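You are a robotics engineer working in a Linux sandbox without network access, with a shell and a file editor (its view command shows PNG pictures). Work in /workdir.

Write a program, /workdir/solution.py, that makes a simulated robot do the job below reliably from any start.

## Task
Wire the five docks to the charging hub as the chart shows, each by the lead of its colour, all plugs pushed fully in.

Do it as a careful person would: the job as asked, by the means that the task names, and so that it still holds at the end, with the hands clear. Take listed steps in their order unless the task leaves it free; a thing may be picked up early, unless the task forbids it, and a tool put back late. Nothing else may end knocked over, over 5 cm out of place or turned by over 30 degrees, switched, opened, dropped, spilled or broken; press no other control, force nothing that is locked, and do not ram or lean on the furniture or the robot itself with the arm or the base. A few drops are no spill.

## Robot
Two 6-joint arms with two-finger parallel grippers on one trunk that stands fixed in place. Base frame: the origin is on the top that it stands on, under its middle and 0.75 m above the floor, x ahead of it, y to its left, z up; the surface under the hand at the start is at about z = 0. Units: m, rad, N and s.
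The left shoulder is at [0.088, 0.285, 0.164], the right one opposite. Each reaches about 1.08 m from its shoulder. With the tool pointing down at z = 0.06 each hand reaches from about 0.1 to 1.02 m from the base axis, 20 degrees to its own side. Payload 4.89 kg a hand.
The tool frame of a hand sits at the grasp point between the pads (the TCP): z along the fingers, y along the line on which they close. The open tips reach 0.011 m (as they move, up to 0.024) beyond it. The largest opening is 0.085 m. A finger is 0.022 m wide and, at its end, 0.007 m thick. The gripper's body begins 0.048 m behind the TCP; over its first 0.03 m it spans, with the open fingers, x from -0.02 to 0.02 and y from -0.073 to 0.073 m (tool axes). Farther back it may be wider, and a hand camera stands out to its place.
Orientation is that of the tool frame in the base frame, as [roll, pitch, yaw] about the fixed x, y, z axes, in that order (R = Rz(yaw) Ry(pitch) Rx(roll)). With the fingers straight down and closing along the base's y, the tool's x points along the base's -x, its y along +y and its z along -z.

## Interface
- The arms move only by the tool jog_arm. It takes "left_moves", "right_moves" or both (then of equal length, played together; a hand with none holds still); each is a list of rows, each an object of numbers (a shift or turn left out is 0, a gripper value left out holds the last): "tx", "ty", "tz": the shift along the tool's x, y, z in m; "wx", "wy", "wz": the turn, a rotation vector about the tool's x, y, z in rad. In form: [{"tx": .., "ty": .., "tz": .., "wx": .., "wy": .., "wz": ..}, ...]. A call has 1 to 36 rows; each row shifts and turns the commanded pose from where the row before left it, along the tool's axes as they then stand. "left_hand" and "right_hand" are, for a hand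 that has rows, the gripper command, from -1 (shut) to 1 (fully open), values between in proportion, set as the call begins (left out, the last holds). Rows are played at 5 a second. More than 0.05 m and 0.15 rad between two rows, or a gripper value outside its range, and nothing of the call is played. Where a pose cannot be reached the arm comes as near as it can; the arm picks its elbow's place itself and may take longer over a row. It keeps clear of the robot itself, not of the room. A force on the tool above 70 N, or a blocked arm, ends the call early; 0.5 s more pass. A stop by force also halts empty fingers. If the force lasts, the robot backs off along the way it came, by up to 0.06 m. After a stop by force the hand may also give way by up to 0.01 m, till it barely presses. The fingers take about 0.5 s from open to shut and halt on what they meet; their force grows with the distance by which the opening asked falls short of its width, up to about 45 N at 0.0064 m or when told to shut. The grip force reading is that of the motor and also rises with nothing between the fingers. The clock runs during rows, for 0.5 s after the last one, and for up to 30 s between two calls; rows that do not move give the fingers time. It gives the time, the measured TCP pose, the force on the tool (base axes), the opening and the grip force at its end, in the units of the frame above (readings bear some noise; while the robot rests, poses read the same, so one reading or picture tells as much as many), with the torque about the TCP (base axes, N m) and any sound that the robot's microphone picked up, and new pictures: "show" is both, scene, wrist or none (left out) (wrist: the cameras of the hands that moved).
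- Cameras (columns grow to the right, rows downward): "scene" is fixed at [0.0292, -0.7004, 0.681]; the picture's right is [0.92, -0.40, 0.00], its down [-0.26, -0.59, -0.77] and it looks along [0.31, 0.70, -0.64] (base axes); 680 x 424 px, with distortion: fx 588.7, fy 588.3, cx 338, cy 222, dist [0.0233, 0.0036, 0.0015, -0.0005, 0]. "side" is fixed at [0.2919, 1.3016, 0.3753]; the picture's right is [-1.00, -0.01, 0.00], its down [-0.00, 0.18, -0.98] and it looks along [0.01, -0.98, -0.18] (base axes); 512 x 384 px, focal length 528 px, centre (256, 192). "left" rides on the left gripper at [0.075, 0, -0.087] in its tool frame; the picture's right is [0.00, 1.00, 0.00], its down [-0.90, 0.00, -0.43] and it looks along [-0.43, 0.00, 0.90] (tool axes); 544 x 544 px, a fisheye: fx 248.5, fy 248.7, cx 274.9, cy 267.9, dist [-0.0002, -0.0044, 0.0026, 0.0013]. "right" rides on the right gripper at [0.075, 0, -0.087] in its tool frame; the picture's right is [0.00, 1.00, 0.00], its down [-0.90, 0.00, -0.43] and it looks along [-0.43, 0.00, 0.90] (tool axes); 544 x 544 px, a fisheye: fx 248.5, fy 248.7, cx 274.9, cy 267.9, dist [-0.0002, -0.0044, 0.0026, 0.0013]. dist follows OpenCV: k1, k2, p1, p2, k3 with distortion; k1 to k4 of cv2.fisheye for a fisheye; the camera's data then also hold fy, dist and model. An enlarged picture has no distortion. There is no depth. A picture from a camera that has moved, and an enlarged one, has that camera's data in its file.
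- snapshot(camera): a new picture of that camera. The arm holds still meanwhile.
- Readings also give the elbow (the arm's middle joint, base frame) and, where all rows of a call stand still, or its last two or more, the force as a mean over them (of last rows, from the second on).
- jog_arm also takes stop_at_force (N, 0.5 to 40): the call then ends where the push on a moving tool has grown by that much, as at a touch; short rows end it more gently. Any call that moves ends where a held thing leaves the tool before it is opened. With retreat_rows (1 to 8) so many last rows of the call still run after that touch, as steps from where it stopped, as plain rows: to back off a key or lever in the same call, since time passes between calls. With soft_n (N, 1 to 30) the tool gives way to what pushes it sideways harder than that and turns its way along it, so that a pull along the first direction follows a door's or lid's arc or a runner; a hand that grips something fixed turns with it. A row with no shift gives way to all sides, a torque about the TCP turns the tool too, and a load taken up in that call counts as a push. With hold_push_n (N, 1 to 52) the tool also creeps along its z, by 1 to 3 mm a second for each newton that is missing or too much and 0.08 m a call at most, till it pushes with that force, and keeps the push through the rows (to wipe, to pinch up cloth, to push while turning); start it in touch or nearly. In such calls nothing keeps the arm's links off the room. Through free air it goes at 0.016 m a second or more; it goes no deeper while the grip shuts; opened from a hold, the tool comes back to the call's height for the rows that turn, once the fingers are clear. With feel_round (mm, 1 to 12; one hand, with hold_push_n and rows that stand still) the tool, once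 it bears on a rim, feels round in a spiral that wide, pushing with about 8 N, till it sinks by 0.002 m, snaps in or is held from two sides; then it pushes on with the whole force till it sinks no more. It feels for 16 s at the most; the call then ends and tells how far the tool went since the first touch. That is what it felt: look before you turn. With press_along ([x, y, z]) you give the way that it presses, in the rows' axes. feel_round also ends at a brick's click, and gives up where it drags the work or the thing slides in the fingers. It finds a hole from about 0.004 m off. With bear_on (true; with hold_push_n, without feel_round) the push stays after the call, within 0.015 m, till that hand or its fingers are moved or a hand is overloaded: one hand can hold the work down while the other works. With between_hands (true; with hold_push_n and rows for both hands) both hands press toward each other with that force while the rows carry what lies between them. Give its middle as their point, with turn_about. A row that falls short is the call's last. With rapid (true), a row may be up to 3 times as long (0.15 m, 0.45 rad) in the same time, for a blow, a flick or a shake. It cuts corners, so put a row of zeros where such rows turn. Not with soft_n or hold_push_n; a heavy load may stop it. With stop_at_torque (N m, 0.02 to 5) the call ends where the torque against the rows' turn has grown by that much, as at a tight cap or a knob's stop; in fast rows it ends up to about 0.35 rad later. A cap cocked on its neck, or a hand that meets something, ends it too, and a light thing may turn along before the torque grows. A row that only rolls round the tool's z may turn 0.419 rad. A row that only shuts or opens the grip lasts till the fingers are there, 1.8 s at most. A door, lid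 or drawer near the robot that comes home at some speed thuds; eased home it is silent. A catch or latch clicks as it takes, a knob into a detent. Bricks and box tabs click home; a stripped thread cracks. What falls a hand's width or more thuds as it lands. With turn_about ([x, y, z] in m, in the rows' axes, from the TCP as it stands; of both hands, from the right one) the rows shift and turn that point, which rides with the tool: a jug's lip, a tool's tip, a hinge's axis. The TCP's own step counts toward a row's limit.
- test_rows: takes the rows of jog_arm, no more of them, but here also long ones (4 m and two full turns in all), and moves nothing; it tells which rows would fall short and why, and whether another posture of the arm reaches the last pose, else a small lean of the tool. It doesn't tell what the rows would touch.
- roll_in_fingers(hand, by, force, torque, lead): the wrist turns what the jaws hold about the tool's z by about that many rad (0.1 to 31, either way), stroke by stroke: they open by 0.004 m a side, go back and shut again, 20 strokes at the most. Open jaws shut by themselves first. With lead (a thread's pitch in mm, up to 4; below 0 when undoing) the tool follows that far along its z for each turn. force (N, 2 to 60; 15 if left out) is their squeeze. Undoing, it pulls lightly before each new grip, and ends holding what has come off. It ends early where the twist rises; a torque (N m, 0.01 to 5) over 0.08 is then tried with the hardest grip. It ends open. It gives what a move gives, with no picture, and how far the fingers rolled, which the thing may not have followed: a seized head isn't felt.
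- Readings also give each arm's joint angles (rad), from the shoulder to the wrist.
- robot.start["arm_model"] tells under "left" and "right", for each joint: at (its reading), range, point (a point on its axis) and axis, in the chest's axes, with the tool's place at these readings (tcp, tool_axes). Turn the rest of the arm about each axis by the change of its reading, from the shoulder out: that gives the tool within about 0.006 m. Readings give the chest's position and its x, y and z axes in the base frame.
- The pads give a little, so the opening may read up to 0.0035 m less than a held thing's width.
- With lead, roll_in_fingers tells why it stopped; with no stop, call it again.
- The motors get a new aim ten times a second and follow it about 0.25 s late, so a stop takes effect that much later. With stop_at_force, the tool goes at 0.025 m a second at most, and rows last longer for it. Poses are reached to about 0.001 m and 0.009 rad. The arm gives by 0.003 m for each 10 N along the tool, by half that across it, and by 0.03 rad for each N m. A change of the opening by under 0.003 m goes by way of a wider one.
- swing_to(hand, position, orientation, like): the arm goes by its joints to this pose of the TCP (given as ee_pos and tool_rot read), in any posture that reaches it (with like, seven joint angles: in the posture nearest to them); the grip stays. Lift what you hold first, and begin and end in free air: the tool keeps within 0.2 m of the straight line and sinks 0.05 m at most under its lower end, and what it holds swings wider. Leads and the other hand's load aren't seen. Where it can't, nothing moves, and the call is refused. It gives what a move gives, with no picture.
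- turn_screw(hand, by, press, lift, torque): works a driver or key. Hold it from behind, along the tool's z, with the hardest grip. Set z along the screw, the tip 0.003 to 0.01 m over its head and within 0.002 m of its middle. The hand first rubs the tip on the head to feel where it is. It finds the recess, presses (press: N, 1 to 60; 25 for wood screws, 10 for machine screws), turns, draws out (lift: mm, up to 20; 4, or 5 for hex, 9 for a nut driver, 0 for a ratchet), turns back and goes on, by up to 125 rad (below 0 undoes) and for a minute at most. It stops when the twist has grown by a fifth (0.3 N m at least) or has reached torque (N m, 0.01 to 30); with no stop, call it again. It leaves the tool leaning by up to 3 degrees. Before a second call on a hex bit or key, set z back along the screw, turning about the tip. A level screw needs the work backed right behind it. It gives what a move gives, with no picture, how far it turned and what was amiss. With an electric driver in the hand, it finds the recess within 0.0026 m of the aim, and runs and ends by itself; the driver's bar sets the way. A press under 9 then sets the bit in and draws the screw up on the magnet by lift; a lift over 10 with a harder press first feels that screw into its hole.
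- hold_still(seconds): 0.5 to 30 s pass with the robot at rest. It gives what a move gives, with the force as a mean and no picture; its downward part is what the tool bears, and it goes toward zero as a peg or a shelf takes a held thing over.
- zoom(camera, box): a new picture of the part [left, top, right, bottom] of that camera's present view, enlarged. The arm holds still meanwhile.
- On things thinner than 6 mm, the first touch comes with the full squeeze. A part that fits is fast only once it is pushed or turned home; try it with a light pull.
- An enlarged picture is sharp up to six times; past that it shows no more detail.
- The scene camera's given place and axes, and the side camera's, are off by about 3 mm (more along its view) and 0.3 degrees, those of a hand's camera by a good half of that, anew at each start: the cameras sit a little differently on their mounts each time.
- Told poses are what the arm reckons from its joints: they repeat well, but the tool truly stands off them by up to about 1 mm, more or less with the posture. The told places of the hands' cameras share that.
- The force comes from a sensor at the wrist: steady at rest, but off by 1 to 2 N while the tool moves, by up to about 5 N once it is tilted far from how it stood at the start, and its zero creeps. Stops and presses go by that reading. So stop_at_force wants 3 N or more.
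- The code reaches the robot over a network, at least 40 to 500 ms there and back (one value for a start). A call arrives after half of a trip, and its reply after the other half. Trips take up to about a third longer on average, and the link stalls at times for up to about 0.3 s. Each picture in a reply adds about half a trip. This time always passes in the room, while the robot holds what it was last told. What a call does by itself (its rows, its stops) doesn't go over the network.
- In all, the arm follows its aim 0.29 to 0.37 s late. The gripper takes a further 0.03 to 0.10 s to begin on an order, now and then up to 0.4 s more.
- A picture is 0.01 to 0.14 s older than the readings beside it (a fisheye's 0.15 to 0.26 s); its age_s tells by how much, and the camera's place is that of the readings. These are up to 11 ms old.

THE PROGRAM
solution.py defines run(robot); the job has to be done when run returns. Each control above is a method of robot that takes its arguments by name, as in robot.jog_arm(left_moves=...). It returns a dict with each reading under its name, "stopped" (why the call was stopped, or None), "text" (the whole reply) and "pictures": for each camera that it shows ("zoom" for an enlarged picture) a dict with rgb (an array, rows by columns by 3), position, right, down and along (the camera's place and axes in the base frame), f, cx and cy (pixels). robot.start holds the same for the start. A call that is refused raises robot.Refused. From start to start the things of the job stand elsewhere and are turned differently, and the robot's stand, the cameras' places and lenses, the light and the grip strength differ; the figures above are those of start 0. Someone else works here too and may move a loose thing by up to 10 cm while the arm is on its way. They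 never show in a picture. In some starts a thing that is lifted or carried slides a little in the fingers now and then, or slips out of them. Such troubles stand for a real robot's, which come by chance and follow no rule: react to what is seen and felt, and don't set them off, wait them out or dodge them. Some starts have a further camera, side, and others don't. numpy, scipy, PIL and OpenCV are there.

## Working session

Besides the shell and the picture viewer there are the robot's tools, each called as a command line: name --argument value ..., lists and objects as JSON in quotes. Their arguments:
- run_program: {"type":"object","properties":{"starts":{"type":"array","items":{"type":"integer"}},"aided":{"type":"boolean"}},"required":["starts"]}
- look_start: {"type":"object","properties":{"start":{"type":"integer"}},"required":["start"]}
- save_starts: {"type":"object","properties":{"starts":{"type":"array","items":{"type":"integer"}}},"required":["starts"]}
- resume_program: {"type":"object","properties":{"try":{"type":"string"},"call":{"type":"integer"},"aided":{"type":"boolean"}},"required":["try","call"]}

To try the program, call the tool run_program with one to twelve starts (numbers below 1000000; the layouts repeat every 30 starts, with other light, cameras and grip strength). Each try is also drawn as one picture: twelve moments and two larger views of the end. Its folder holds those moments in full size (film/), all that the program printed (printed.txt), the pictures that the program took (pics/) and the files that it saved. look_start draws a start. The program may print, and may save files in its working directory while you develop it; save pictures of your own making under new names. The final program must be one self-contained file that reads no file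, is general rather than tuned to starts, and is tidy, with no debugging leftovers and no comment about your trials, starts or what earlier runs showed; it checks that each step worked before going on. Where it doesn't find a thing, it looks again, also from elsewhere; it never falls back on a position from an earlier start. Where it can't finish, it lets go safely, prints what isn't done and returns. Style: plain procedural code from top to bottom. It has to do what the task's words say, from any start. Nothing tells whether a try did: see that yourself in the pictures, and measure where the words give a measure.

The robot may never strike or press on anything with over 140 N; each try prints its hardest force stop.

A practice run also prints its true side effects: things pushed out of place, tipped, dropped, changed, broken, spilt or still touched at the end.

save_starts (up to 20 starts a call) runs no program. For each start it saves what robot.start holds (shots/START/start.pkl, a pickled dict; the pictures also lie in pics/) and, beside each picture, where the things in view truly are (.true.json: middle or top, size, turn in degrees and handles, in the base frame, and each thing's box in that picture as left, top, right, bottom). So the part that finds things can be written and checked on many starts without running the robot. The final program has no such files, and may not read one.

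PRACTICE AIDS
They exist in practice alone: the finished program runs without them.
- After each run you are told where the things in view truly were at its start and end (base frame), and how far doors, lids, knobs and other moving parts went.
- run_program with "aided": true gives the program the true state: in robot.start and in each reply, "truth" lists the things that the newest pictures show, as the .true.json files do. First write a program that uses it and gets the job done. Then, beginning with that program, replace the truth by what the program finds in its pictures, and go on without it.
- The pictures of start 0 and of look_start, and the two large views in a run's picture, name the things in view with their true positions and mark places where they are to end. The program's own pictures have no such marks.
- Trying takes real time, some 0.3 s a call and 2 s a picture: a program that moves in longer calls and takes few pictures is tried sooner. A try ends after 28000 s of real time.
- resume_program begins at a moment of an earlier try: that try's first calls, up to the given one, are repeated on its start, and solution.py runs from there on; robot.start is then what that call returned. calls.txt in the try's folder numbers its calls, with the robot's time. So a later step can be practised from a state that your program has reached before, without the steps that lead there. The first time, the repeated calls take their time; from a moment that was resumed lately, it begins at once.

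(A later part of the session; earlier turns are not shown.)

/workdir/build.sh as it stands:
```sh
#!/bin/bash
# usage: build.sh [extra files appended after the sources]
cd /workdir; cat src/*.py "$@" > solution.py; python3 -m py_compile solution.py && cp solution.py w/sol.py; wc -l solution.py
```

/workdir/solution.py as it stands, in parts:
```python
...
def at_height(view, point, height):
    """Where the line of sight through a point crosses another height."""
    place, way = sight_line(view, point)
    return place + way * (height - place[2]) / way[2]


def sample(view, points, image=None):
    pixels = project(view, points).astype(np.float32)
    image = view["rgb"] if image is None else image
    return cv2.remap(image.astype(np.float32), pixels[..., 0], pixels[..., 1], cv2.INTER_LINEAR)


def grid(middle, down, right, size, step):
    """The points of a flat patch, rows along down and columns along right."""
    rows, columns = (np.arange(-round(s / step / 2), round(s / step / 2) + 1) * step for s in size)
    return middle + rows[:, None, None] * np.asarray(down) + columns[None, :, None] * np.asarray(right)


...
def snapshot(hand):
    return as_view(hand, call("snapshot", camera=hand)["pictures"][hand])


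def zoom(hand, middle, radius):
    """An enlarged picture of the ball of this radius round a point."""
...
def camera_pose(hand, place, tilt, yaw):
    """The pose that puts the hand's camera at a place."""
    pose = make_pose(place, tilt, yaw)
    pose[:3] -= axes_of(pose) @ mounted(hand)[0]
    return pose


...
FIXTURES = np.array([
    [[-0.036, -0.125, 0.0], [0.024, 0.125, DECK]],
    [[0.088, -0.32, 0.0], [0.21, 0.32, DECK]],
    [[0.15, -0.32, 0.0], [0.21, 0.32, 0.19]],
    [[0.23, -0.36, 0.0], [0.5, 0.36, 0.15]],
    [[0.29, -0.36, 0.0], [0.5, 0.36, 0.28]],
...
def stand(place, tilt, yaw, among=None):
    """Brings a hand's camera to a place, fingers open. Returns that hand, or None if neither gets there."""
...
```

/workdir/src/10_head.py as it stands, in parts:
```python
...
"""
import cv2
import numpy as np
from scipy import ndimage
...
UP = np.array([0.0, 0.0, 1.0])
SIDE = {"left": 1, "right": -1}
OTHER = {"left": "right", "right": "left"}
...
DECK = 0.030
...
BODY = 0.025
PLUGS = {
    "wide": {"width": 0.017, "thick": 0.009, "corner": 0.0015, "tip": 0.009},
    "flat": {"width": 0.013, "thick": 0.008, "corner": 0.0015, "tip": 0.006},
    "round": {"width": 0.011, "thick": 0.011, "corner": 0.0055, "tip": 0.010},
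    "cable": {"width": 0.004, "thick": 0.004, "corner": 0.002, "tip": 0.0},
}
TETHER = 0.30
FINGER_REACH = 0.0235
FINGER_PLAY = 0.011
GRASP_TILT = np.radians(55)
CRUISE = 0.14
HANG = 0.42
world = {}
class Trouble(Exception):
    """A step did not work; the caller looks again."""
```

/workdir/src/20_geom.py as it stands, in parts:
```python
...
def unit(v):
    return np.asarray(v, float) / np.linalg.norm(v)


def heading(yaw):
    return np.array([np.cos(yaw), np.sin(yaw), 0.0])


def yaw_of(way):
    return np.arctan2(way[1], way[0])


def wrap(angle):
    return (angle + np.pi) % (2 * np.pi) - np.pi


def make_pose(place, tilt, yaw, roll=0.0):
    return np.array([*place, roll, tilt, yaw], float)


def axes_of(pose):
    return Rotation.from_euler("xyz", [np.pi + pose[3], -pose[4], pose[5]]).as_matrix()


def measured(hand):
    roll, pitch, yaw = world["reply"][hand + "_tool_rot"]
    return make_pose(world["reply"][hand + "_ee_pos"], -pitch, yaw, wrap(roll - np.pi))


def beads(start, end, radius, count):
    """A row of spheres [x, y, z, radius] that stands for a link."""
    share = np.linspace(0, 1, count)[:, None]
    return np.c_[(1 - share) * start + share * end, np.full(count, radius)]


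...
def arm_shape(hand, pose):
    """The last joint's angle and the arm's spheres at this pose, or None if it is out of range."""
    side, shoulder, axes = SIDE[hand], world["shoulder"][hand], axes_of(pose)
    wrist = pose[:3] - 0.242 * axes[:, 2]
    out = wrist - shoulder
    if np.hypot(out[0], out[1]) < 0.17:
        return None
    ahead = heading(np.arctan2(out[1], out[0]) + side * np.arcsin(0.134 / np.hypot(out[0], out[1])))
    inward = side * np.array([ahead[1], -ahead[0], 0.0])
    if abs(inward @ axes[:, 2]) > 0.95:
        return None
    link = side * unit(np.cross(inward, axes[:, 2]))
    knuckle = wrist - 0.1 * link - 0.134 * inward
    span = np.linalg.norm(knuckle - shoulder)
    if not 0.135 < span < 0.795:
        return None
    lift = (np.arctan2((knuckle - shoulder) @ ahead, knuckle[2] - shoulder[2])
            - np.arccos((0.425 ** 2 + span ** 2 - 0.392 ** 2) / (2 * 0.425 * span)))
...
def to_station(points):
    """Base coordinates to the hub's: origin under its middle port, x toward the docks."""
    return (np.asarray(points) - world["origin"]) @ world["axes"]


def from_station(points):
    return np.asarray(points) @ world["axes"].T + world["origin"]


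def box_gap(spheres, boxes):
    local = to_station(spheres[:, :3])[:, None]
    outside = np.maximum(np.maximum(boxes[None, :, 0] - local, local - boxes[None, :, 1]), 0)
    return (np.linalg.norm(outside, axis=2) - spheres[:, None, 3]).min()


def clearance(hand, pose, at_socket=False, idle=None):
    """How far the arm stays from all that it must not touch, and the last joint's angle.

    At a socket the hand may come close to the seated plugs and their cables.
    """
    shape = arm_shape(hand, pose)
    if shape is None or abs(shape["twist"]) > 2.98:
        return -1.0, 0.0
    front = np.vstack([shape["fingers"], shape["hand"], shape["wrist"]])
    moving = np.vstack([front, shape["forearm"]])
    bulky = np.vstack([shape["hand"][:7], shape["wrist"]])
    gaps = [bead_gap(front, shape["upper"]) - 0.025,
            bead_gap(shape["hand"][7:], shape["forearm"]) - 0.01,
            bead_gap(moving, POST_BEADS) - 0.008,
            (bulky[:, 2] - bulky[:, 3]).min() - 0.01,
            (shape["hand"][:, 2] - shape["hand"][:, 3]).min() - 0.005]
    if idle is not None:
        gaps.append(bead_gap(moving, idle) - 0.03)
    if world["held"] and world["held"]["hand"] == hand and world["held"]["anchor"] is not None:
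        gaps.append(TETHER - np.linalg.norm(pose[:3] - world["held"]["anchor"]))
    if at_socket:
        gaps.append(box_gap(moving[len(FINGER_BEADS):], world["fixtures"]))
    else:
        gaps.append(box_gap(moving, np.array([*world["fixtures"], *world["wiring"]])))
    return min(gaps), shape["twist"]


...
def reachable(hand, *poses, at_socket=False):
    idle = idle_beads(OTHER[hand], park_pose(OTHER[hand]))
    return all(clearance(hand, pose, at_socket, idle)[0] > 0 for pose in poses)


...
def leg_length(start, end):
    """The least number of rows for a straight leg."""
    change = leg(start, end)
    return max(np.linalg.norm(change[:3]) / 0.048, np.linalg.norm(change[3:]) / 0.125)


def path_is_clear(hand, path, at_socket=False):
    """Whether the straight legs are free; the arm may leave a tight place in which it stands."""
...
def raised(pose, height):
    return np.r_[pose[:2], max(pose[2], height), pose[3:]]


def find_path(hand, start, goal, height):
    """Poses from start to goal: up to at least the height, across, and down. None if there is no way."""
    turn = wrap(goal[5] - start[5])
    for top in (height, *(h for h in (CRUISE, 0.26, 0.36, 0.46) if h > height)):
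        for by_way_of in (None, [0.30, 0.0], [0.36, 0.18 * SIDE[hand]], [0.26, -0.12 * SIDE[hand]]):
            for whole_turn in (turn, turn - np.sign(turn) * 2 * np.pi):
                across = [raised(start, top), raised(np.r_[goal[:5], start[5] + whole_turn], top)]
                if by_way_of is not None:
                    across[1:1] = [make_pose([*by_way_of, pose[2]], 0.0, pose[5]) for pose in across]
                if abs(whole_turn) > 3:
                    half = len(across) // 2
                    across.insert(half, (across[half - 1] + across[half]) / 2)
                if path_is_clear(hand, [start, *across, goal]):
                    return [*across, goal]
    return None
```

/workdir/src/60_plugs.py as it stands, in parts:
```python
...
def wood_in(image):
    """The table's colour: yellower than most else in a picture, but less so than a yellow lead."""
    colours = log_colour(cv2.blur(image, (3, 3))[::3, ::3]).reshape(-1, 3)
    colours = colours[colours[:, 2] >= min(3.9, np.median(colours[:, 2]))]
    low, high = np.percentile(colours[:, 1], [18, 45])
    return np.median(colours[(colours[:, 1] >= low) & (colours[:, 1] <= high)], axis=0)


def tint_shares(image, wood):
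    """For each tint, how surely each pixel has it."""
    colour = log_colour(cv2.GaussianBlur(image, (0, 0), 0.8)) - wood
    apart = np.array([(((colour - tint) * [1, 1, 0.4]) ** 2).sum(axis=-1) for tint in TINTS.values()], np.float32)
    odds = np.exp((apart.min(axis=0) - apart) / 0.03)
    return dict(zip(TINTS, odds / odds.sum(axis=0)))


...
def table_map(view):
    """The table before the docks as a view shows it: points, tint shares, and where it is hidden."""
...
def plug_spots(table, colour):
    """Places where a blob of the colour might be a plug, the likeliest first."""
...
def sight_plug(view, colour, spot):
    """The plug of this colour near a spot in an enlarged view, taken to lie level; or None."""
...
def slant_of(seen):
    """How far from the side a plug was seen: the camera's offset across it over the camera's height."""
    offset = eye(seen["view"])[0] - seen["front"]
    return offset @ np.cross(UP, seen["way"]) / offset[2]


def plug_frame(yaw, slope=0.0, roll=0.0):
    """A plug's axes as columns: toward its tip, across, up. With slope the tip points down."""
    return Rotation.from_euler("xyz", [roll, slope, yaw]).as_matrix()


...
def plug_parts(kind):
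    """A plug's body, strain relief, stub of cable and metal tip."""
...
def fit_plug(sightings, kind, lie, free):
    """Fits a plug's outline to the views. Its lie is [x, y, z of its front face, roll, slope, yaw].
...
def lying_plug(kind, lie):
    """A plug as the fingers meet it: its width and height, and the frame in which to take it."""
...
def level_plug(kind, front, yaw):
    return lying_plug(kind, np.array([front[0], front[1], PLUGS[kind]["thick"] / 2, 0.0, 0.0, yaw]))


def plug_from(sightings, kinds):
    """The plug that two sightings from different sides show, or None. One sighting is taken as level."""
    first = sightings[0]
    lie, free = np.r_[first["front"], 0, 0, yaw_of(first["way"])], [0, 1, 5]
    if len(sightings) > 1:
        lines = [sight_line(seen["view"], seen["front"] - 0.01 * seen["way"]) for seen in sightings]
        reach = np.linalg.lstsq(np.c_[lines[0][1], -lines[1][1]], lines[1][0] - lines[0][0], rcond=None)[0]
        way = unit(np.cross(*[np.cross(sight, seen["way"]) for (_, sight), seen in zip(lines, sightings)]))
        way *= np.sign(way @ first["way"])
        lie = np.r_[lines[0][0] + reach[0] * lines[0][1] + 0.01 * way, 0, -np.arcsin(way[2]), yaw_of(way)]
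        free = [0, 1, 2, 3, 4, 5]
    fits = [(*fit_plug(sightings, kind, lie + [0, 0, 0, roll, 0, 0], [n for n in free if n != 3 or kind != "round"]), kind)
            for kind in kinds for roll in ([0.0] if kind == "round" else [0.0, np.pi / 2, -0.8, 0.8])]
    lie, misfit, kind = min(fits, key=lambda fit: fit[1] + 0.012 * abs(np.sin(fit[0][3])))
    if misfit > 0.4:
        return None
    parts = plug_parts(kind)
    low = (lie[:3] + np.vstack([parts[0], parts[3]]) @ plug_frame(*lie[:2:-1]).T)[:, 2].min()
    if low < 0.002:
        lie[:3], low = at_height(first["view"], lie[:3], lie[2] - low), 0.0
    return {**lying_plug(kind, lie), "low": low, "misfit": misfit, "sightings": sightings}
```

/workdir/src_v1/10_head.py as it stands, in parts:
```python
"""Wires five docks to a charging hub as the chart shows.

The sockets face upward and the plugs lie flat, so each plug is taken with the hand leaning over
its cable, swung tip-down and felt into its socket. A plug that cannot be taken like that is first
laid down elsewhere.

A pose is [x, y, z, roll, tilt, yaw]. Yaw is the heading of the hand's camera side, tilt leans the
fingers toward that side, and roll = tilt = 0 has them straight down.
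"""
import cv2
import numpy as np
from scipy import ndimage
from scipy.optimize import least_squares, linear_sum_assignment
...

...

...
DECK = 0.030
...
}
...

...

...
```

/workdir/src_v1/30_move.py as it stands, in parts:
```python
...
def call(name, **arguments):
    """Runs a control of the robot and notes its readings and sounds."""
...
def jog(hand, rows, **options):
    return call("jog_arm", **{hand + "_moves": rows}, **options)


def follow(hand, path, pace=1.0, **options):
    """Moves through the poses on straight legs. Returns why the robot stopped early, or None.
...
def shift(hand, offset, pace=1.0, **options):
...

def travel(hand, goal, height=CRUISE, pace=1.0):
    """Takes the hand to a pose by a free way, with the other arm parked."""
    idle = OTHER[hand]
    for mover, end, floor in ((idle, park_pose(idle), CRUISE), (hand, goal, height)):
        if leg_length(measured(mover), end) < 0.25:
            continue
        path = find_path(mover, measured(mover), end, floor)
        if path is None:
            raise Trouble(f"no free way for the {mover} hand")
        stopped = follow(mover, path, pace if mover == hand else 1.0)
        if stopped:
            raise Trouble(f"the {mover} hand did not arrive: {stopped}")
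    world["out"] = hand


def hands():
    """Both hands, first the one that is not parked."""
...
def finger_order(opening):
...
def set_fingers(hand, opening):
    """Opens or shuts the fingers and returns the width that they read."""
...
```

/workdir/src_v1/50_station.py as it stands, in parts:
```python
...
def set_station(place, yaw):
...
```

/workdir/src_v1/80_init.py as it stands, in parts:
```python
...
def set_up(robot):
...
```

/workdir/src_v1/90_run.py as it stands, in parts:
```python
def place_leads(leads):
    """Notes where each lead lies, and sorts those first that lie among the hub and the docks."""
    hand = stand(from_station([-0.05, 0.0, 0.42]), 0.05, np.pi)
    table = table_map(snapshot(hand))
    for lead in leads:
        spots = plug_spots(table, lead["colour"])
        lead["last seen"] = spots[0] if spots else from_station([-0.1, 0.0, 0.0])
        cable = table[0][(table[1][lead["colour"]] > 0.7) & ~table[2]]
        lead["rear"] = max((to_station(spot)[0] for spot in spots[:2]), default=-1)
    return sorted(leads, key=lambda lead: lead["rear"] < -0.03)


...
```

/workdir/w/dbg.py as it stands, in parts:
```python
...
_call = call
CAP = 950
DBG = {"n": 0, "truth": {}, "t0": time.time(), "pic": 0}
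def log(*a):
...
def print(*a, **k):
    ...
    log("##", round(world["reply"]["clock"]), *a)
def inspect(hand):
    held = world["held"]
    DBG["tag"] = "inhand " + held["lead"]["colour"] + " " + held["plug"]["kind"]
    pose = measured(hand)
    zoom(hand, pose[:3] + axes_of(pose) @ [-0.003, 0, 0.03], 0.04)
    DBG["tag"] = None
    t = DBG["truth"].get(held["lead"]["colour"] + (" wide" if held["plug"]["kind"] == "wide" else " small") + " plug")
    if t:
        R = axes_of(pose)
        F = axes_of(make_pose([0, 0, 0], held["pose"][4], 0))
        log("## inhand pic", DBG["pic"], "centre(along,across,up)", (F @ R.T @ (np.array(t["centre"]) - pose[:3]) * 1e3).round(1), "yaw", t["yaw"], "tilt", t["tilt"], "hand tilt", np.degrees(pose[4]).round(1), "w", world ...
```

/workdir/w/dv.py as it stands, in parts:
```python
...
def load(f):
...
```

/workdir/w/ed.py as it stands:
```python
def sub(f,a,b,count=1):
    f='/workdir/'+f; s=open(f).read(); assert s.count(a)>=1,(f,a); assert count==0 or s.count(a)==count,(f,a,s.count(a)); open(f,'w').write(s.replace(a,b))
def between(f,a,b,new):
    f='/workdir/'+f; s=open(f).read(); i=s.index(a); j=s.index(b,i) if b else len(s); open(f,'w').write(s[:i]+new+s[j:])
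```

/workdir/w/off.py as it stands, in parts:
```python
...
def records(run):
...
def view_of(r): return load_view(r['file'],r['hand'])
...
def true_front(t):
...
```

```bash
cd /workdir; cat > src/68_find.py <<'E'
# ---------------------------------------------------------------- finding a lead's plugs

def anchor_of(lead):
    """Where the lead is fast, if one of its plugs is seated."""
    seated = [lead[end] for end in ("hub", "dock") if lead[end].get("seated")]
    return seated[0]["place"] + 0.036 * UP if seated else None


def side_views(hand, seen):
    """Poses that show a plug from another side than a sighting does, the nearest first."""
    now, middle, poses = measured(hand), seen["front"] - BODY / 2 * seen["way"], []
    for slant, ahead, height in product((0.75, -0.75, 0.45, -0.45, 0.0), (0.0, 0.4, -0.4), (0.25, 0.32)):
        sight = -unit(UP + slant * np.cross(UP, seen["way"]) + ahead * seen["way"])
        place = middle + height * sight / sight[2]
        if abs(slant - slant_of(seen)) < 0.45 or box_gap(beads(middle - 0.03 * sight, place, 0.0, 20), FIXTURES) == 0:
            continue
        for yaw in now[5] + np.radians(np.arange(0, 360, 45)):
            if abs(sight @ heading(yaw + np.pi / 2)) < 0.45:
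                tilt = np.clip(np.arctan2(sight @ heading(yaw), -sight[2]) + 0.25, -0.4, 0.65)
                poses.append(camera_pose(hand, place, tilt, yaw))
    return (pose for pose in sorted(poses, key=lambda pose: leg_length(now, pose)) if reachable(hand, pose))


def measure_plug(hand, lead, seen):
    """Adds a view from the side to a sighting and returns the plug, or None if it is none."""
    kinds = [lead[end]["kind"] for end in ("hub", "dock") if not lead[end].get("seated")]
    spot = seen["front"] - BODY / 2 * seen["way"]
    for pose in islice(side_views(hand, seen), 0, 25, 24):
        try:
            travel(hand, pose)
        except Trouble:
            continue
        second = sight_plug(zoom(hand, spot, 0.05), lead["colour"], spot)
        plug = second and second["way"] @ seen["way"] > 0.4 and plug_from([seen, second], kinds)
        if plug:
            return plug
    return plug_from([seen], kinds) if seen["misfit"] < 0.15 else None


def find_plug(lead, kind):
    """The lead's loose plug of this kind; failing that, its other loose plug."""
    x, y = lead["last seen"][:2]
    front, other = world["origin"][0] - 0.09, None
    for number, place in enumerate(([np.clip(x, 0.22, 0.42), np.clip(0.7 * y, -0.2, 0.2)], [front, 0.0], [0.34, 0.2],
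                                    [0.34, -0.2], [front + 0.12, 0.0], [0.22, 0.1], [0.22, -0.1])):
        hand = stand([*place, 0.38], 0.1, np.pi)
        if not hand:
            continue
        world["table"], sightings = table_map(snapshot(hand)), []
        for spot in plug_spots(world["table"], lead["colour"]):
            seen = sight_plug(zoom(hand, spot, 0.045), lead["colour"], spot)
            if seen:
                width = PLUGS[kind]["width"] + 0.005 * abs(slant_of(seen))
                sightings.append((abs(seen["width"] - width) + 0.01 * seen["misfit"], seen))
                if sightings[-1][0] < 0.0015:
                    break
        for _, seen in sorted(sightings, key=lambda sighting: sighting[0])[:3]:
            plug = measure_plug(hand, lead, seen)
            if plug and plug["kind"] == kind:
                lead["last seen"] = plug["front"]
                return plug
            other = other or plug
        if other and number > 0:
            return other
    raise Trouble(f"no loose {lead['colour']} plug is to be seen")


def trace_cable(lead, plug):
    """Looks at the cable behind a plug. Returns the view, and places and ways along it, 0.01 apart."""
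    middle = plug["front"] - 0.1 * plug["way"]
    for share in (0.0, 0.3, 0.6, 1.0):
        hand = stand([*(middle[:2] + share * ([0.3, 0.0] - middle[:2])), 0.36], 0.25, np.pi)
        if hand:
            break
    else:
        raise Trouble("no view of the cable")
    view = zoom(hand, middle, 0.11)
    shares = tint_shares(view["rgb"], wood_in(view["rgb"]))
    place, way, stretch = plug["front"] - 0.03 * plug["frame"][:, 0], -plug["way"], []
    place = at_height(view, place, plug["low"] + 0.002)
    for _ in range(18):
        ways = np.array([heading(yaw_of(way) + turn) for turn in np.radians(np.arange(-45, 46, 3))])
        colour = sample(view, place + ways[:, None] * np.linspace(0.004, 0.016, 7)[:, None], shares[lead["colour"]])
        if colour.mean(axis=1).max() < 0.3:
            break
        way = unit(colour.mean(axis=1) ** 4 @ ways)
        place = place + 0.01 * way
        stretch.append((place, way))
    return {"view": view, "bare": shares["wood"] + shares["shade"]}, stretch


E
cat > src/70_handle.py <<'E'
# ---------------------------------------------------------------- grips

def above(pose, height):
    return pose + np.r_[0, 0, height, 0, 0, 0]


def grip_on(plug, lean, about_turn=0.0):
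    """The tool's place and axes in a plug's frame, with the pads reaching nearly to its underside."""
    axes = axes_of(make_pose(np.zeros(3), lean, about_turn))
    tips = np.array([-0.0107, 0.0, min(0.0015, plug["height"] / 6) - plug["height"] / 2 + 0.011 * abs(np.sin(lean))])
    return tips - FINGER_REACH * axes[:, 2], axes


def hand_at(front, frame, grip):
    """The hand's pose for a plug in this grip with its front face at a place."""
    roll, pitch, yaw = Rotation.from_matrix(frame @ grip[1]).as_euler("xyz")
    return make_pose(front + frame @ grip[0], -pitch, yaw, wrap(roll - np.pi))


def over_floor(pose, width, floor):
    """The pose, raised till fingers that stand open round this width are clear of a floor."""
    half = (width + FINGER_PLAY) / 2 + 0.007
    corners = np.array([[x, y, FINGER_REACH] for x in (-0.011, 0.011) for y in (-half, half)])
    return above(pose, max(0.0, floor - (pose[:3] + corners @ axes_of(pose).T)[:, 2].min()))


def grasp_pose(plug, lean=GRASP_TILT, about_turn=0.0, floor=0.0006):
    return over_floor(hand_at(plug["front"], plug["frame"], grip_on(plug, lean, about_turn)), plug["width"], floor)


def socket_pose(socket, grip, offset=(0.0, 0.0, 0.0)):
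    """The pose with the tip of the plug in the hand at this offset from a socket's mouth."""
    front = socket["place"] + world["axes"] @ offset + PLUGS[socket["kind"]]["tip"] * UP
    return hand_at(front, plug_frame(world["yaw"] + np.pi, np.pi / 2), grip)


def can_grasp(hand, pose):
    return (reachable(hand, pose, above(pose, 0.04), at_socket=True)
            and reachable(hand, above(pose, 0.08), raised(pose, CRUISE)))


def hands_for(plug, socket):
    """The hands that can take a plug as it lies and put it into the socket."""
    grip, pose = grip_on(plug, GRASP_TILT), grasp_pose(plug)
    return [hand for hand in hands() if can_grasp(hand, pose) and reachable(
        hand, socket_pose(socket, grip), socket_pose(socket, grip, [-0.012, 0, 0.07]), at_socket=True)]


def easy_for(socket, front, way):
    """Whether a plug laid about here can be taken for the socket."""
    return all(hands_for(level_plug(socket["kind"], front + slip * way, yaw_of(way) + turn), socket)
               for slip in (-0.02, 0.015) for turn in (-0.17, 0.17))


def steep_grasp(plug, floor=0.0006):
    """Hand, lean and turn for taking a plug from as steeply above as may be; or None."""
    near = "left" if plug["front"][1] > 0 else "right"
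    for tilt in np.radians([0, 12, -12, 24, -24, 36, -36]):
        for hand in hands() if abs(plug["front"][1]) < 0.12 else (near, OTHER[near]):
            for turn in sorted((0.0, np.pi), key=lambda turn: np.cos(plug["lie"][5] + turn)):
                lean = np.clip(tilt + np.cos(turn) * plug["lie"][4], -0.9, 0.9)
                if can_grasp(hand, grasp_pose(plug, lean, turn, floor)):
                    return hand, lean, turn
    return None


def crowded(plug, seen, behind, length):
    """Whether something lies where the fingertips come down beside a plug."""
    across = np.cross(UP, plug["way"])
    for side in (-1, 1):
        middle = plug["front"] * [1, 1, 0] - behind * plug["way"] + side * (plug["width"] / 2 + 0.0095) * across
        patch = grid(middle + 0.003 * UP, plug["way"], across, (length, 0.009), 0.0005)
        if (sample(seen["view"], patch, seen["bare"]) < 0.4).mean() > 0.03:
            return True
    return False


# ---------------------------------------------------------------- taking up and laying down

def look_again(hand, lead, plug):
    """The plug as the hand that hovers over it sees it."""
    view = zoom(hand, plug["front"] - BODY / 2 * plug["way"], 0.04)
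    share = cv2.GaussianBlur(tint_shares(view["rgb"], wood_in(view["rgb"]))[lead["colour"]], (0, 0), 1.5)
    lie, misfit = fit_plug([{"view": view, "share": share}], plug["kind"], plug["lie"], [0, 1, 5])
    if misfit > 0.4 or np.linalg.norm(lie[:3] - plug["front"]) > 0.008:
        raise Trouble("the plug is no longer where it was")
    return {**plug, **lying_plug(plug["kind"], lie)}


def grasp(hand, lead, plug, lean, about_turn=0.0, floor=0.0006, short=0.0015):
    """Shuts the fingers on a plug or a cable; they may come to rest by so much short of their aim."""
    travel(hand, above(grasp_pose(plug, lean, about_turn, floor), 0.04), at_socket=True)
    set_fingers(hand, 0.042)
    if plug["kind"] != "cable":
        plug = look_again(hand, lead, plug)
    pose = grasp_pose(plug, lean, about_turn, floor)
    follow(hand, [above(pose, 0.02)], **{hand + "_hand": finger_order(plug["width"] + FINGER_PLAY)})
    if follow(hand, [pose], stop_at_force=6) and measured(hand)[2] > pose[2] + short:
        shift(hand, 0.05 * UP)
        raise Trouble("the fingers came down on something")
    width, pose = set_fingers(hand, 0.0), measured(hand)
    place = plug["frame"].T @ (pose[:3] - plug["front"]) * [1, 0, 1]
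    world["held"] = {"hand": hand, "lead": lead, "plug": plug, "width": width, "anchor": anchor_of(lead),
                     "slack": TETHER - plug.get("from plug", 0.0), "grip": (place, grip_on(plug, lean, about_turn)[1])}
    if not 0.3 * plug["width"] < width < 0.021:
        let_go(hand)
        raise Trouble(f"the fingers hold {width * 1000:.0f} mm")
    inspect(hand)


def let_go(hand):
    """Opens the fingers a little and draws them back."""
    world["held"] = None
    set_fingers(hand, world["reply"][hand + "_grip_width"] + FINGER_PLAY)
    back = measured(hand) + np.r_[axes_of(measured(hand)) @ [0, 0, -0.035], 0, 0, 0]
    up = raised(back, CRUISE)
    follow(hand, [back, up] if path_is_clear(hand, [back, up], at_socket=True) else [back], 0.7)


def carry(hand, path, pace=0.5):
    stopped = follow(hand, path, pace)
    if stopped:
        raise Trouble(f"stopped while carrying: {stopped}")


def room_at(colour, *places):
    """How much bare table there is round each of the places, the lead of this colour aside."""
    points, shares, hidden = world["table"]
    bare = (cv2.blur(shares["wood"] + shares["shade"] + shares[colour], (3, 3)) > 0.5) & ~hidden
    room = ndimage.distance_transform_edt(bare) * 0.0015
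    return [ndimage.map_coordinates(room, ((some - points[0, 0]) @ -world["axes"][:, :2] / 0.0015).T, order=1)
            for some in places]


def lies_from(source, reach, start, colour):
    """Places and ways for what is drawn from start over the table, the best first.

    Its cable comes from the source and should end up straight for that reach.
    """
    x, y, yaw = (part.ravel() for part in np.meshgrid(np.arange(0.1, world["origin"][0] + 0.01, 0.02),
                                                      np.arange(-0.36, 0.37, 0.024), np.radians(np.arange(0, 360, 15))))
    fronts, ways = np.c_[x, y, 0 * x], np.c_[np.cos(yaw), np.sin(yaw), 0 * x]
    out = (fronts - source)[:, :2]
    bend = wrap(np.arctan2(out[:, 1], out[:, 0]) - yaw)
    front, rear, cable = room_at(colour, fronts + 0.005 * ways, fronts - 0.03 * ways, fronts - 0.08 * ways)
    worth = (np.minimum(np.minimum(front, rear), 0.035) + 0.4 * np.minimum(cable, 0.015) - 0.008 * bend ** 2
             - 0.15 * np.maximum(reach - np.linalg.norm(out, axis=1), 0) - 0.04 * np.linalg.norm(fronts - start, axis=1))
    return [(fronts[n], ways[n]) for n in np.argsort(-worth) if min(front[n], rear[n]) > 0.012]


def lay_down(hand, source, reach, suits):
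    """Draws what the hand holds to bare table, to a lie that suits, and lets go. False if there is none.

    It is kept low, since a cable that hangs from a level plug stays bent. A plug on edge is tipped over.
    """
    held, start = world["held"], measured(hand)
    plug = held["plug"]
    rolls = np.copysign([0.8, -0.8], -plug["roll"]) * [1, -1] if plug["on edge"] else [0.0]
    for front, way in lies_from(source, reach, start[:3] * [1, 1, 0], held["lead"]["colour"]):
        if held["anchor"] is not None and np.linalg.norm((front - held["anchor"])[:2]) > held["slack"] - 0.04:
            continue
        poses = [over_floor(hand_at(front + plug["height"] / 2 * UP, plug_frame(yaw_of(way), 0.0, roll), held["grip"]),
                            plug["width"], 0.001) for roll in rolls]
        pose = next((pose for pose in poses if can_grasp(hand, pose)), None)
        if pose is None or not suits(front, way):
            continue
        low = min(start[2], pose[2] + plug["low"]) + 0.03
        path = find_path(hand, start, above(pose, 0.02), low, detours=start[2] > low)
        if path:
            carry(hand, path)
            follow(hand, [above(pose, -0.001)], stop_at_force=4)
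            held["lead"]["last seen"] = front
            let_go(hand)
            return True
    return False


def move_plug(lead, plug, socket):
    """Takes a plug from above and lays it where it can be taken for the socket."""
    floor = plug["low"] + (0.0043 if crowded(plug, plug["sightings"][0], 0.0107, 0.026) else 0.0006)
    choice = steep_grasp(plug, floor)
    if not choice:
        return False
    hand, lean, turn = choice
    grasp(hand, lead, plug, lean, turn, floor, short=plug["low"] + plug["height"] - 0.003 - floor)
    source = plug["front"] - 0.13 * plug["way"]
    if plug["kind"] != socket["kind"]:
        return lay_down(hand, source, 0.32, lambda front, way: True)
    return lay_down(hand, source, 0.13, lambda front, way: (np.linalg.norm((front - plug["front"])[:2]) > 0.03
                                                            and easy_for(socket, front, way)))


def tow_plug(lead, plug, socket):
    """Draws a plug that the fingers cannot get at into the open by its cable."""
    seen, stretch = trace_cable(lead, plug)
    places = [{**level_plug("cable", place + 0.0107 * way, yaw_of(way)), "low": 0.0, "from plug": 0.03 + 0.01 * number}
              for number, (place, way) in enumerate(stretch) if number > 1]
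    for cable in sorted(places, key=lambda cable: abs(cable["from plug"] - 0.08) + crowded(cable, seen, 0.0107, 0.026)):
        choice = steep_grasp(cable)
        if choice:
            grasp(choice[0], lead, cable, *choice[1:], short=0.005)
            length = cable["from plug"]
            return lay_down(choice[0], plug["front"], length + 0.1, lambda front, way: (
                room_at(lead["colour"], [front - length * way])[0] > 0.02
                and steep_grasp(level_plug(plug["kind"], front - length * way, yaw_of(-way)))))
    return False


# ---------------------------------------------------------------- plugging in

def hang_pose(place, yaw, height=HANG):
    return make_pose([place[0], place[1], height], 0.0, yaw)


def lift_whole(hand):
    """Lifts a lead by the plug in the hand till its other end hangs free."""
    pose = measured(hand)
    inward = np.array([0.3, 0.0]) - pose[:2]
    for share in (0.0, 0.2, 0.4, 0.7, 1.0):
        top = hang_pose(pose[:2] + share * inward, pose[5])
        path = reachable(hand, top) and find_path(hand, pose, top, 0.1)
        if path:
            return carry(hand, path)
    raise Trouble("no room to lift the lead")


def bring_to_hub(hand, lead):
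    """Carries a lead by its wide plug toward the hub, setting the other plug down where it is easily taken."""
    port, dock = lead["hub"]["place"] * [1, 1, 0], lead["dock"]["place"]
    lift_whole(hand)
    side = np.sign(to_station(dock)[1] - to_station(port)[1])
    turns, reaches = np.transpose(list(product(np.radians([*range(-90, -20, 10), *range(30, 91, 10)]), (0.18, 0.22, 0.25))))
    ways = np.array([heading(world["yaw"] + np.pi + turn) for turn in turns])
    fronts = port + reaches[:, None] * ways
    worth = (np.minimum(np.min(room_at(lead["colour"], fronts, fronts - 0.035 * ways), axis=0), 0.05)
             - 0.008 * abs(turns + 0.9 * side) - 0.1 * abs(reaches - 0.22)
             + [0.03 * easy_for(lead["dock"], front, way) for front, way in zip(fronts, ways)])
    for best in np.argsort(-worth):
        front, way = fronts[best], ways[best]
        trail = [hang_pose(front - back * way, world["yaw"] + np.sign(turns[best]) * np.pi / 2, height)
                 for back, height in ((0.02, HANG), (0.04, 0.3), (0.21, 0.15))]
        path = reachable(hand, *trail) and path_is_clear(hand, trail) and find_path(hand, measured(hand), trail[0], HANG)
        if path:
            carry(hand, path, 0.35)
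            carry(hand, trail[1:], 0.4)
            lead["last seen"] = front
            return
    raise Trouble("no place for the lead's other end")


def lift_tethered(hand):
    pose, anchor = measured(hand), world["held"]["anchor"]
    nearer = raised(pose + np.r_[0.2 * (anchor - pose[:3])[:2], 0, 0, 0, 0], CRUISE)
    for path in ([above(pose, 0.04), nearer], [raised(pose, CRUISE)]):
        if path_is_clear(hand, [pose, *path], at_socket=True):
            return carry(hand, path)
    raise Trouble("no room to lift the plug")


def press(hand, force, rows=3, **options):
    down = axes_of(measured(hand)).T @ -UP
    return jog(hand, [{}] * rows, hold_push_n=force, press_along=[float(part) for part in down], **options)


def plug_in(hand, socket):
    """Feels the plug in the hand into a socket, pushes it home and lets go."""
    grip = world["held"]["grip"]
    travel(hand, socket_pose(socket, grip, [-0.012, 0, 0.07]), CRUISE, 0.5)
    for aside, radius in ((0.0, 4), (0.008, 7), (-0.008, 10)):
        follow(hand, [socket_pose(socket, grip, [-0.012, aside, 0.015])], 0.4, stop_at_force=8)
        if not follow(hand, [socket_pose(socket, grip, [-0.012, aside, -0.008])], 0.05, stop_at_force=3):
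            break
        deck = measured(hand)[2]
        extra = deck - socket_pose(socket, grip)[2]
        follow(hand, [socket_pose(socket, grip, [*place, extra + 0.002]) for place in ([-0.012, aside], [0, 0])], 0.2)
        world["sounds"].clear()
        follow(hand, [socket_pose(socket, grip, [0, 0, extra - 0.003])], 0.04, stop_at_force=3)
        inspect(hand)
        press(hand, 16, feel_round=radius)
        if "snap" not in world["sounds"] and deck - measured(hand)[2] > 0.002:
            print("jam", deck - measured(hand)[2])
            press(hand, 18, rows=15, soft_n=2)
        print(f"{socket['kind']} {hand} extra {extra*1000:.1f} depth {(deck - measured(hand)[2])*1000:.1f} {world['sounds']} off {(measured(hand)-socket_pose(socket, grip))[:2]*1000}")
        if "snap" in world["sounds"]:
            socket["seated"] = True
            world["wiring"].append(to_station(socket["place"]) + [[-0.006, -0.01, -DECK], [0.006, 0.01, 0.045]])
            return let_go(hand)
        shift(hand, 0.02 * UP, 0.2)
    shift(hand, 0.06 * UP, 0.4)
    raise Trouble("the plug did not go in")


def seat_plug(lead, plug, socket):
    """Takes a plug as it lies and puts it into the socket. False if it does not lie well for that."""
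    if plug["kind"] != socket["kind"] or plug["on edge"] or crowded(plug, plug["sightings"][0], 0.019, 0.014):
        return False
    able = hands_for(plug, socket)
    if not able:
        return False
    hand = able[0]
    grasp(hand, lead, plug, GRASP_TILT)
    if abs(world["held"]["width"] - plug["width"]) > 0.0015:
        width = world["held"]["width"]
        let_go(hand)
        raise Trouble(f"the plug sits askew, {width * 1000:.0f} mm wide")
    if anchor_of(lead) is None:
        bring_to_hub(hand, lead)
    else:
        lift_tethered(hand)
    plug_in(hand, socket)
    return True


def free_hand(socket):
    """After a step that failed: lays down what a hand still holds."""
    held = world["held"]
    if not held:
        return
    hand, lead = held["hand"], held["lead"]
    try:
        source = lead["last seen"] if held["anchor"] is None else held["anchor"]
        if not (lay_down(hand, source, 0.2, lambda front, way: easy_for(socket, front, way))
                or lay_down(hand, source, 0.2, lambda front, way: True)):
            raise Trouble("no place to lay the plug")
    except Trouble as trouble:
        print(trouble)
        world["held"] = None
        shift(hand, (0.03 - measured(hand)[2]) * UP, stop_at_force=4)
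        let_go(hand)


def connect(lead, end):
    """Seats one end of a lead. A way of handling the plug that fails gives place to the next."""
    socket, before, ways = lead[end], np.zeros(3), []
    for _ in range(10):
        try:
            plug = find_plug(lead, socket["kind"])
            note(lead, end, plug)
            if not ways or np.linalg.norm(plug["front"] - before) > 0.015:
                before, ways = plug["front"], [seat_plug, move_plug, tow_plug]
            while ways and not ways.pop(0)(lead, plug, socket) and not world["held"]:
                pass
        except Trouble as trouble:
            print(f"{lead['colour']} lead, {end} end: {trouble}")
        free_hand(socket)
        if socket.get("seated"):
            return True
    return False


E
rm src/75_insert.py
python3 - <<'E'
import sys; sys.path.insert(0,'w')
from ed import sub, between
sub('src/10_head.py','import cv2\n','from itertools import islice, product\n\nimport cv2\n')
sub('src/20_geom.py','gaps.append(TETHER - np.linalg.norm','gaps.append(world["held"]["slack"] - np.linalg.norm')
sub('src/20_geom.py','def find_path(hand, start, goal, height):','def find_path(hand, start, goal, height, detours=True, at_socket=False):')
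between('src/20_geom.py','    turn = wrap(goal[5] - start[5])\n','    return None\n\n\n# ---','XX') if False else None
s=open('src/20_geom.py').read()
a=s.index('    turn = wrap(goal[5] - start[5])')
s=s[:a]+'''    short = wrap(goal[5] - start[5])
    tops = [height, *(top for top in (0.09, CRUISE, 0.26, 0.36, 0.46) if top > height)]
    stops = [None, [0.30, 0.0], [0.36, 0.18 * SIDE[hand]], [0.26, -0.12 * SIDE[hand]]]
    turns = [short, short - np.sign(short) * 2 * np.pi]
    for top, stop, turn in product(tops, stops, turns) if detours else product(tops[:3], stops[:1], turns[:1]):
        across = [raised(start, top), raised(np.r_[goal[:5], start[5] + turn], top)]
        if stop is not None:
            across[1:1] = [make_pose([*stop, pose[2]], 0.0, pose[5]) for pose in across]
        if abs(turn) > 3:
            half = len(across) // 2
            across.insert(half, (across[half - 1] + across[half]) / 2)
        if path_is_clear(hand, [start, *across]) and path_is_clear(hand, [across[-1], goal], at_socket):
            return [*across, goal]
    return None


'''
open('src/20_geom.py','w').write(s)
sub('src/30_move.py','def travel(hand, goal, height=CRUISE, pace=1.0):','def travel(hand, goal, height=CRUISE, pace=1.0, at_socket=False):')
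sub('src/30_move.py','find_path(mover, measured(mover), end, floor)','find_path(mover, measured(mover), end, floor, at_socket=at_socket)')
sub('src/30_move.py','''    return call("jog_arm", **{hand + "_moves": rows}, **options)
''','''    reply, held = call("jog_arm", **{hand + "_moves": rows}, **options), world["held"]
    if held and reply[held["hand"] + "_grip_width"] < min(0.6 * held["width"], held["width"] - 0.002):
        held["width"] = reply[held["hand"] + "_grip_width"]
        if held["width"] < 0.001:
            world["held"] = None
        raise Trouble("the lead slipped in the fingers")
    return reply
''')
sub('src/60_plugs.py','''    lie, misfit, kind = min(fits, key=lambda fit: fit[1] + 0.012 * abs(np.sin(fit[0][3])))
    if misfit > 0.4:
        return None
    parts = plug_parts(kind)
    low = (lie[:3] + np.vstack([parts[0], parts[3]]) @ plug_frame(*lie[:2:-1]).T)[:, 2].min()
    if low < 0.002:''','''    lie, misfit, kind = min(fits, key=lambda fit: fit[1] + 0.012 * abs(np.sin(fit[0][3]))
                            + min(4 * abs(underside(fit[2], fit[0])), 0.02) * (len(sightings) > 1))
    if misfit > 0.4:
        return None
    low = underside(kind, lie)
    if low < 0.0025:''')
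sub('src/60_plugs.py','''def plug_from(''','''def underside(kind, lie):
    return (lie[:3] + np.vstack(plug_parts(kind)[::3]) @ plug_frame(*lie[:2:-1]).T)[:, 2].min()


def plug_from(''')
sub('src/90_run.py','''        cable = table[0][(table[1][lead["colour"]] > 0.7) & ~table[2]]
''','')
s=open('w/dbg.py').read()
s=s[:s.index('def inspect(hand)')]+'''def truth_of(colour, kind):
    return DBG["truth"].get(colour + (" wide" if kind == "wide" else " small") + " plug")
def inspect(hand):
    held = world["held"]
    if not DBG["truth"]: return
    DBG["tag"] = "inhand " + held["lead"]["colour"] + " " + held["plug"]["kind"]
    pose = measured(hand)
    zoom(hand, pose[:3] + axes_of(pose) @ [-0.003, 0, 0.03], 0.04)
    DBG["tag"] = None
    t = truth_of(held["lead"]["colour"], held["plug"]["kind"])
    if t and held["plug"]["kind"] != "cable":
        F = axes_of(pose) @ held["grip"][1].T
        c = pose[:3] - F @ held["grip"][0] - F[:, 0] * (0.036 - t["size"][2] / 2)
        log("##    inhand pic", DBG["pic"], hand, "err", (F.T @ (np.array(t["centre"]) - c) * 1e3).round(1), "tilt", t["tilt"], "thought", round(np.degrees(np.arccos(-F[2, 0]))), "w", world["reply"][hand + "_grip_width"])
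def note(lead, end, p):
    t = truth_of(lead["colour"], p["kind"]); s = ""
    if t:
        c = p["front"] - plug_frame(*p["lie"][:2:-1])[:, 0] * (0.036 - t["size"][2] / 2)
        s = f"true slope {90 - t['tilt']} err {((c - np.array(t['centre'])) * 1e3).round(1)}"
    print(lead["colour"], end, p["kind"], "pic", DBG["pic"], p["front"][:2].round(3), np.degrees(p["lie"][3:]).round(), "low", round(p["low"] * 1e3), "views", len(p["sightings"]), "mis", round(p["misfit"], 2), s)
def _wrap(name):
    f = globals()[name]
    def g(*a, **k):
        t0 = time.process_time()
        r = f(*a, **k)
        log("##   ", name, r, round(time.process_time() - t0, 1), "s", "to", world["reply"]["clock"])
        return r
    globals()[name] = g
for _n in ("move_plug", "tow_plug"): _wrap(_n)
'''
s=s.replace('CAP = 950','CAP = 1300')
open('w/dbg.py','w').write(s)
E
grep -n "rolls = " src/70_handle.py; ./build.sh w/dbg.py; python3 -m pyflakes solution.py 2>&1 | head; cat src/90_run.py
```

```text
158:    rolls = np.copysign([0.8, -0.8], -plug["roll"]) * [1, -1] if plug["on edge"] else [0.0]
1506 solution.py
python3.13: No module named pyflakes
def place_leads(leads):
    """Notes where each lead lies, and sorts those first that lie among the hub and the docks."""
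    hand = stand(from_station([-0.05, 0.0, 0.42]), 0.05, np.pi)
    table = table_map(snapshot(hand))
    for lead in leads:
        spots = plug_spots(table, lead["colour"])
        lead["last seen"] = spots[0] if spots else from_station([-0.1, 0.0, 0.0])
        lead["rear"] = max((to_station(spot)[0] for spot in spots[:2]), default=-1)
    return sorted(leads, key=lambda lead: lead["rear"] < -0.03)


def run(robot):
    set_up(robot)
    sockets = find_station()
    ports = measure_hub()
    docks = [measure_dock(rough) for rough in sockets]
    leads = place_leads(read_chart(ports, docks))
    print([(l["colour"], to_station(l["hub"]["place"])[1].round(3), to_station(l["dock"]["place"])[:2].round(4).tolist()) for l in leads])
    for lead in leads:
        if connect(lead, "hub"):
            connect(lead, "dock")
    hand = stand(from_station([-0.05, 0.0, 0.42]), 0.05, np.pi)
    snapshot(hand)
    travel(hand, park_pose(hand))
```

```bash
cd /workdir; python3 - <<'E'
import sys; sys.path.insert(0,'w')
from ed import sub, between
sub('src/70_handle.py','''    rolls = np.copysign([0.8, -0.8], -plug["roll"]) * [1, -1] if plug["on edge"] else [0.0]
''','''    on_edge = plug["kind"] in ("wide", "flat") and held["width"] < 0.0105
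    rolls = np.copysign(0.8, plug["roll"]) * np.array([-1, 1]) if on_edge else [0.0]
''')
E
./build.sh w/dbg.py; cd w; cat > t11.py <<'E'
from off import *
import time, pickle
class R: pass
r=R(); r.start=pickle.load(open('/workdir/shots/1/start.pkl','rb'))
rs=records('011_start31'); k=[i for i,x in enumerate(rs) if 'zoom' not in x['file']][3]
set_up(r); set_station(rs[k]['origin'],rs[k]['yaw']); world['fixtures']=FIXTURES
for h in SIDE: world['camera error'][h]=np.array(rs[k]['cam'][h])
world['table']=table_map(view_of(rs[k]))
sock={'place':from_station([0,0,DECK]),'kind':'wide'}
for c in ('blue','red','green','white'):
    f,a=true_front(rs[k]['T'][c+' wide plug'])
    p=level_plug('wide',f,a); t0=time.time()
    print(c,f,np.degrees(a),hands_for(p,sock),steep_grasp(p),time.time()-t0)
    L=lies_from(f-0.13*p['way'],0.13,f*[1,1,0],c)
    for n,(fr,w) in enumerate(L):
        if easy_for(sock,fr,w): print('  ',n,len(L),fr,np.degrees(yaw_of(w)),time.time()-t0); break
    seen=sight_plug(view_of(rs[k]),c,f-0.0125*p['way'])
    print([q.round(2) for q in islice(side_views('right',{'view':view_of(rs[k]),'front':f,'way':p['way']}),0,25,24)])
print(socket_pose(sock,grip_on(p,GRASP_TILT)), grasp_pose(level_plug('wide',[0,0],0)))
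E
python3 t11.py
```

```text
1507 solution.py
blue [ 0.1949 -0.0049  0.005 ] -73.00000000000001 [] ('right', np.float64(0.0), 3.141592653589793) 0.00401759147644043
   22 6434 [ 0.24  -0.096  0.   ] -75.00000000000003 0.10506677627563477
[array([ 0.27, -0.12,  0.22,  0.  ,  0.37, -3.14]), array([ 0.23,  0.04,  0.15,  0.  ,  0.25, -2.36])]
red [0.2306 0.1217 0.005 ] 237.00000000000003 ['right', 'left'] ('left', np.float64(0.0), 0.0) 0.007855892181396484
   2 6656 [0.3   0.072 0.   ] -105.0 0.0569605827331543
[array([ 0.24,  0.03,  0.24,  0.  ,  0.04, -3.14]), array([ 0.18,  0.13,  0.18,  0.  , -0.07, -1.57])]
green [ 0.1737 -0.3039  0.005 ] 104.0 [] ('right', np.float64(0.6283185307179586), 3.141592653589793) 0.013575077056884766
   272 6575 [ 0.24  -0.144  0.   ] 119.99999999999999 0.3899986743927002
[array([ 0.26, -0.39,  0.24,  0.  ,  0.05, -2.36]), array([ 0.15, -0.18,  0.21,  0.  ,  0.62, -1.57])]
white [ 0.2604 -0.2276  0.005 ] 97.0 [] ('right', np.float64(0.0), 0.0) 0.0032765865325927734
   40 7202 [ 0.24 -0.24  0.  ] 135.0 0.08979415893554688
[array([ 0.33, -0.32,  0.24,  0.  ,  0.01, -2.36]), array([ 0.18, -0.2 ,  0.25,  0.  , -0.09, -2.36])]
[ 0.3542 -0.0994  0.069   0.     -0.6109 -3.1397] [-0.03    0.      0.024   0.      0.9599  0.    ]
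```

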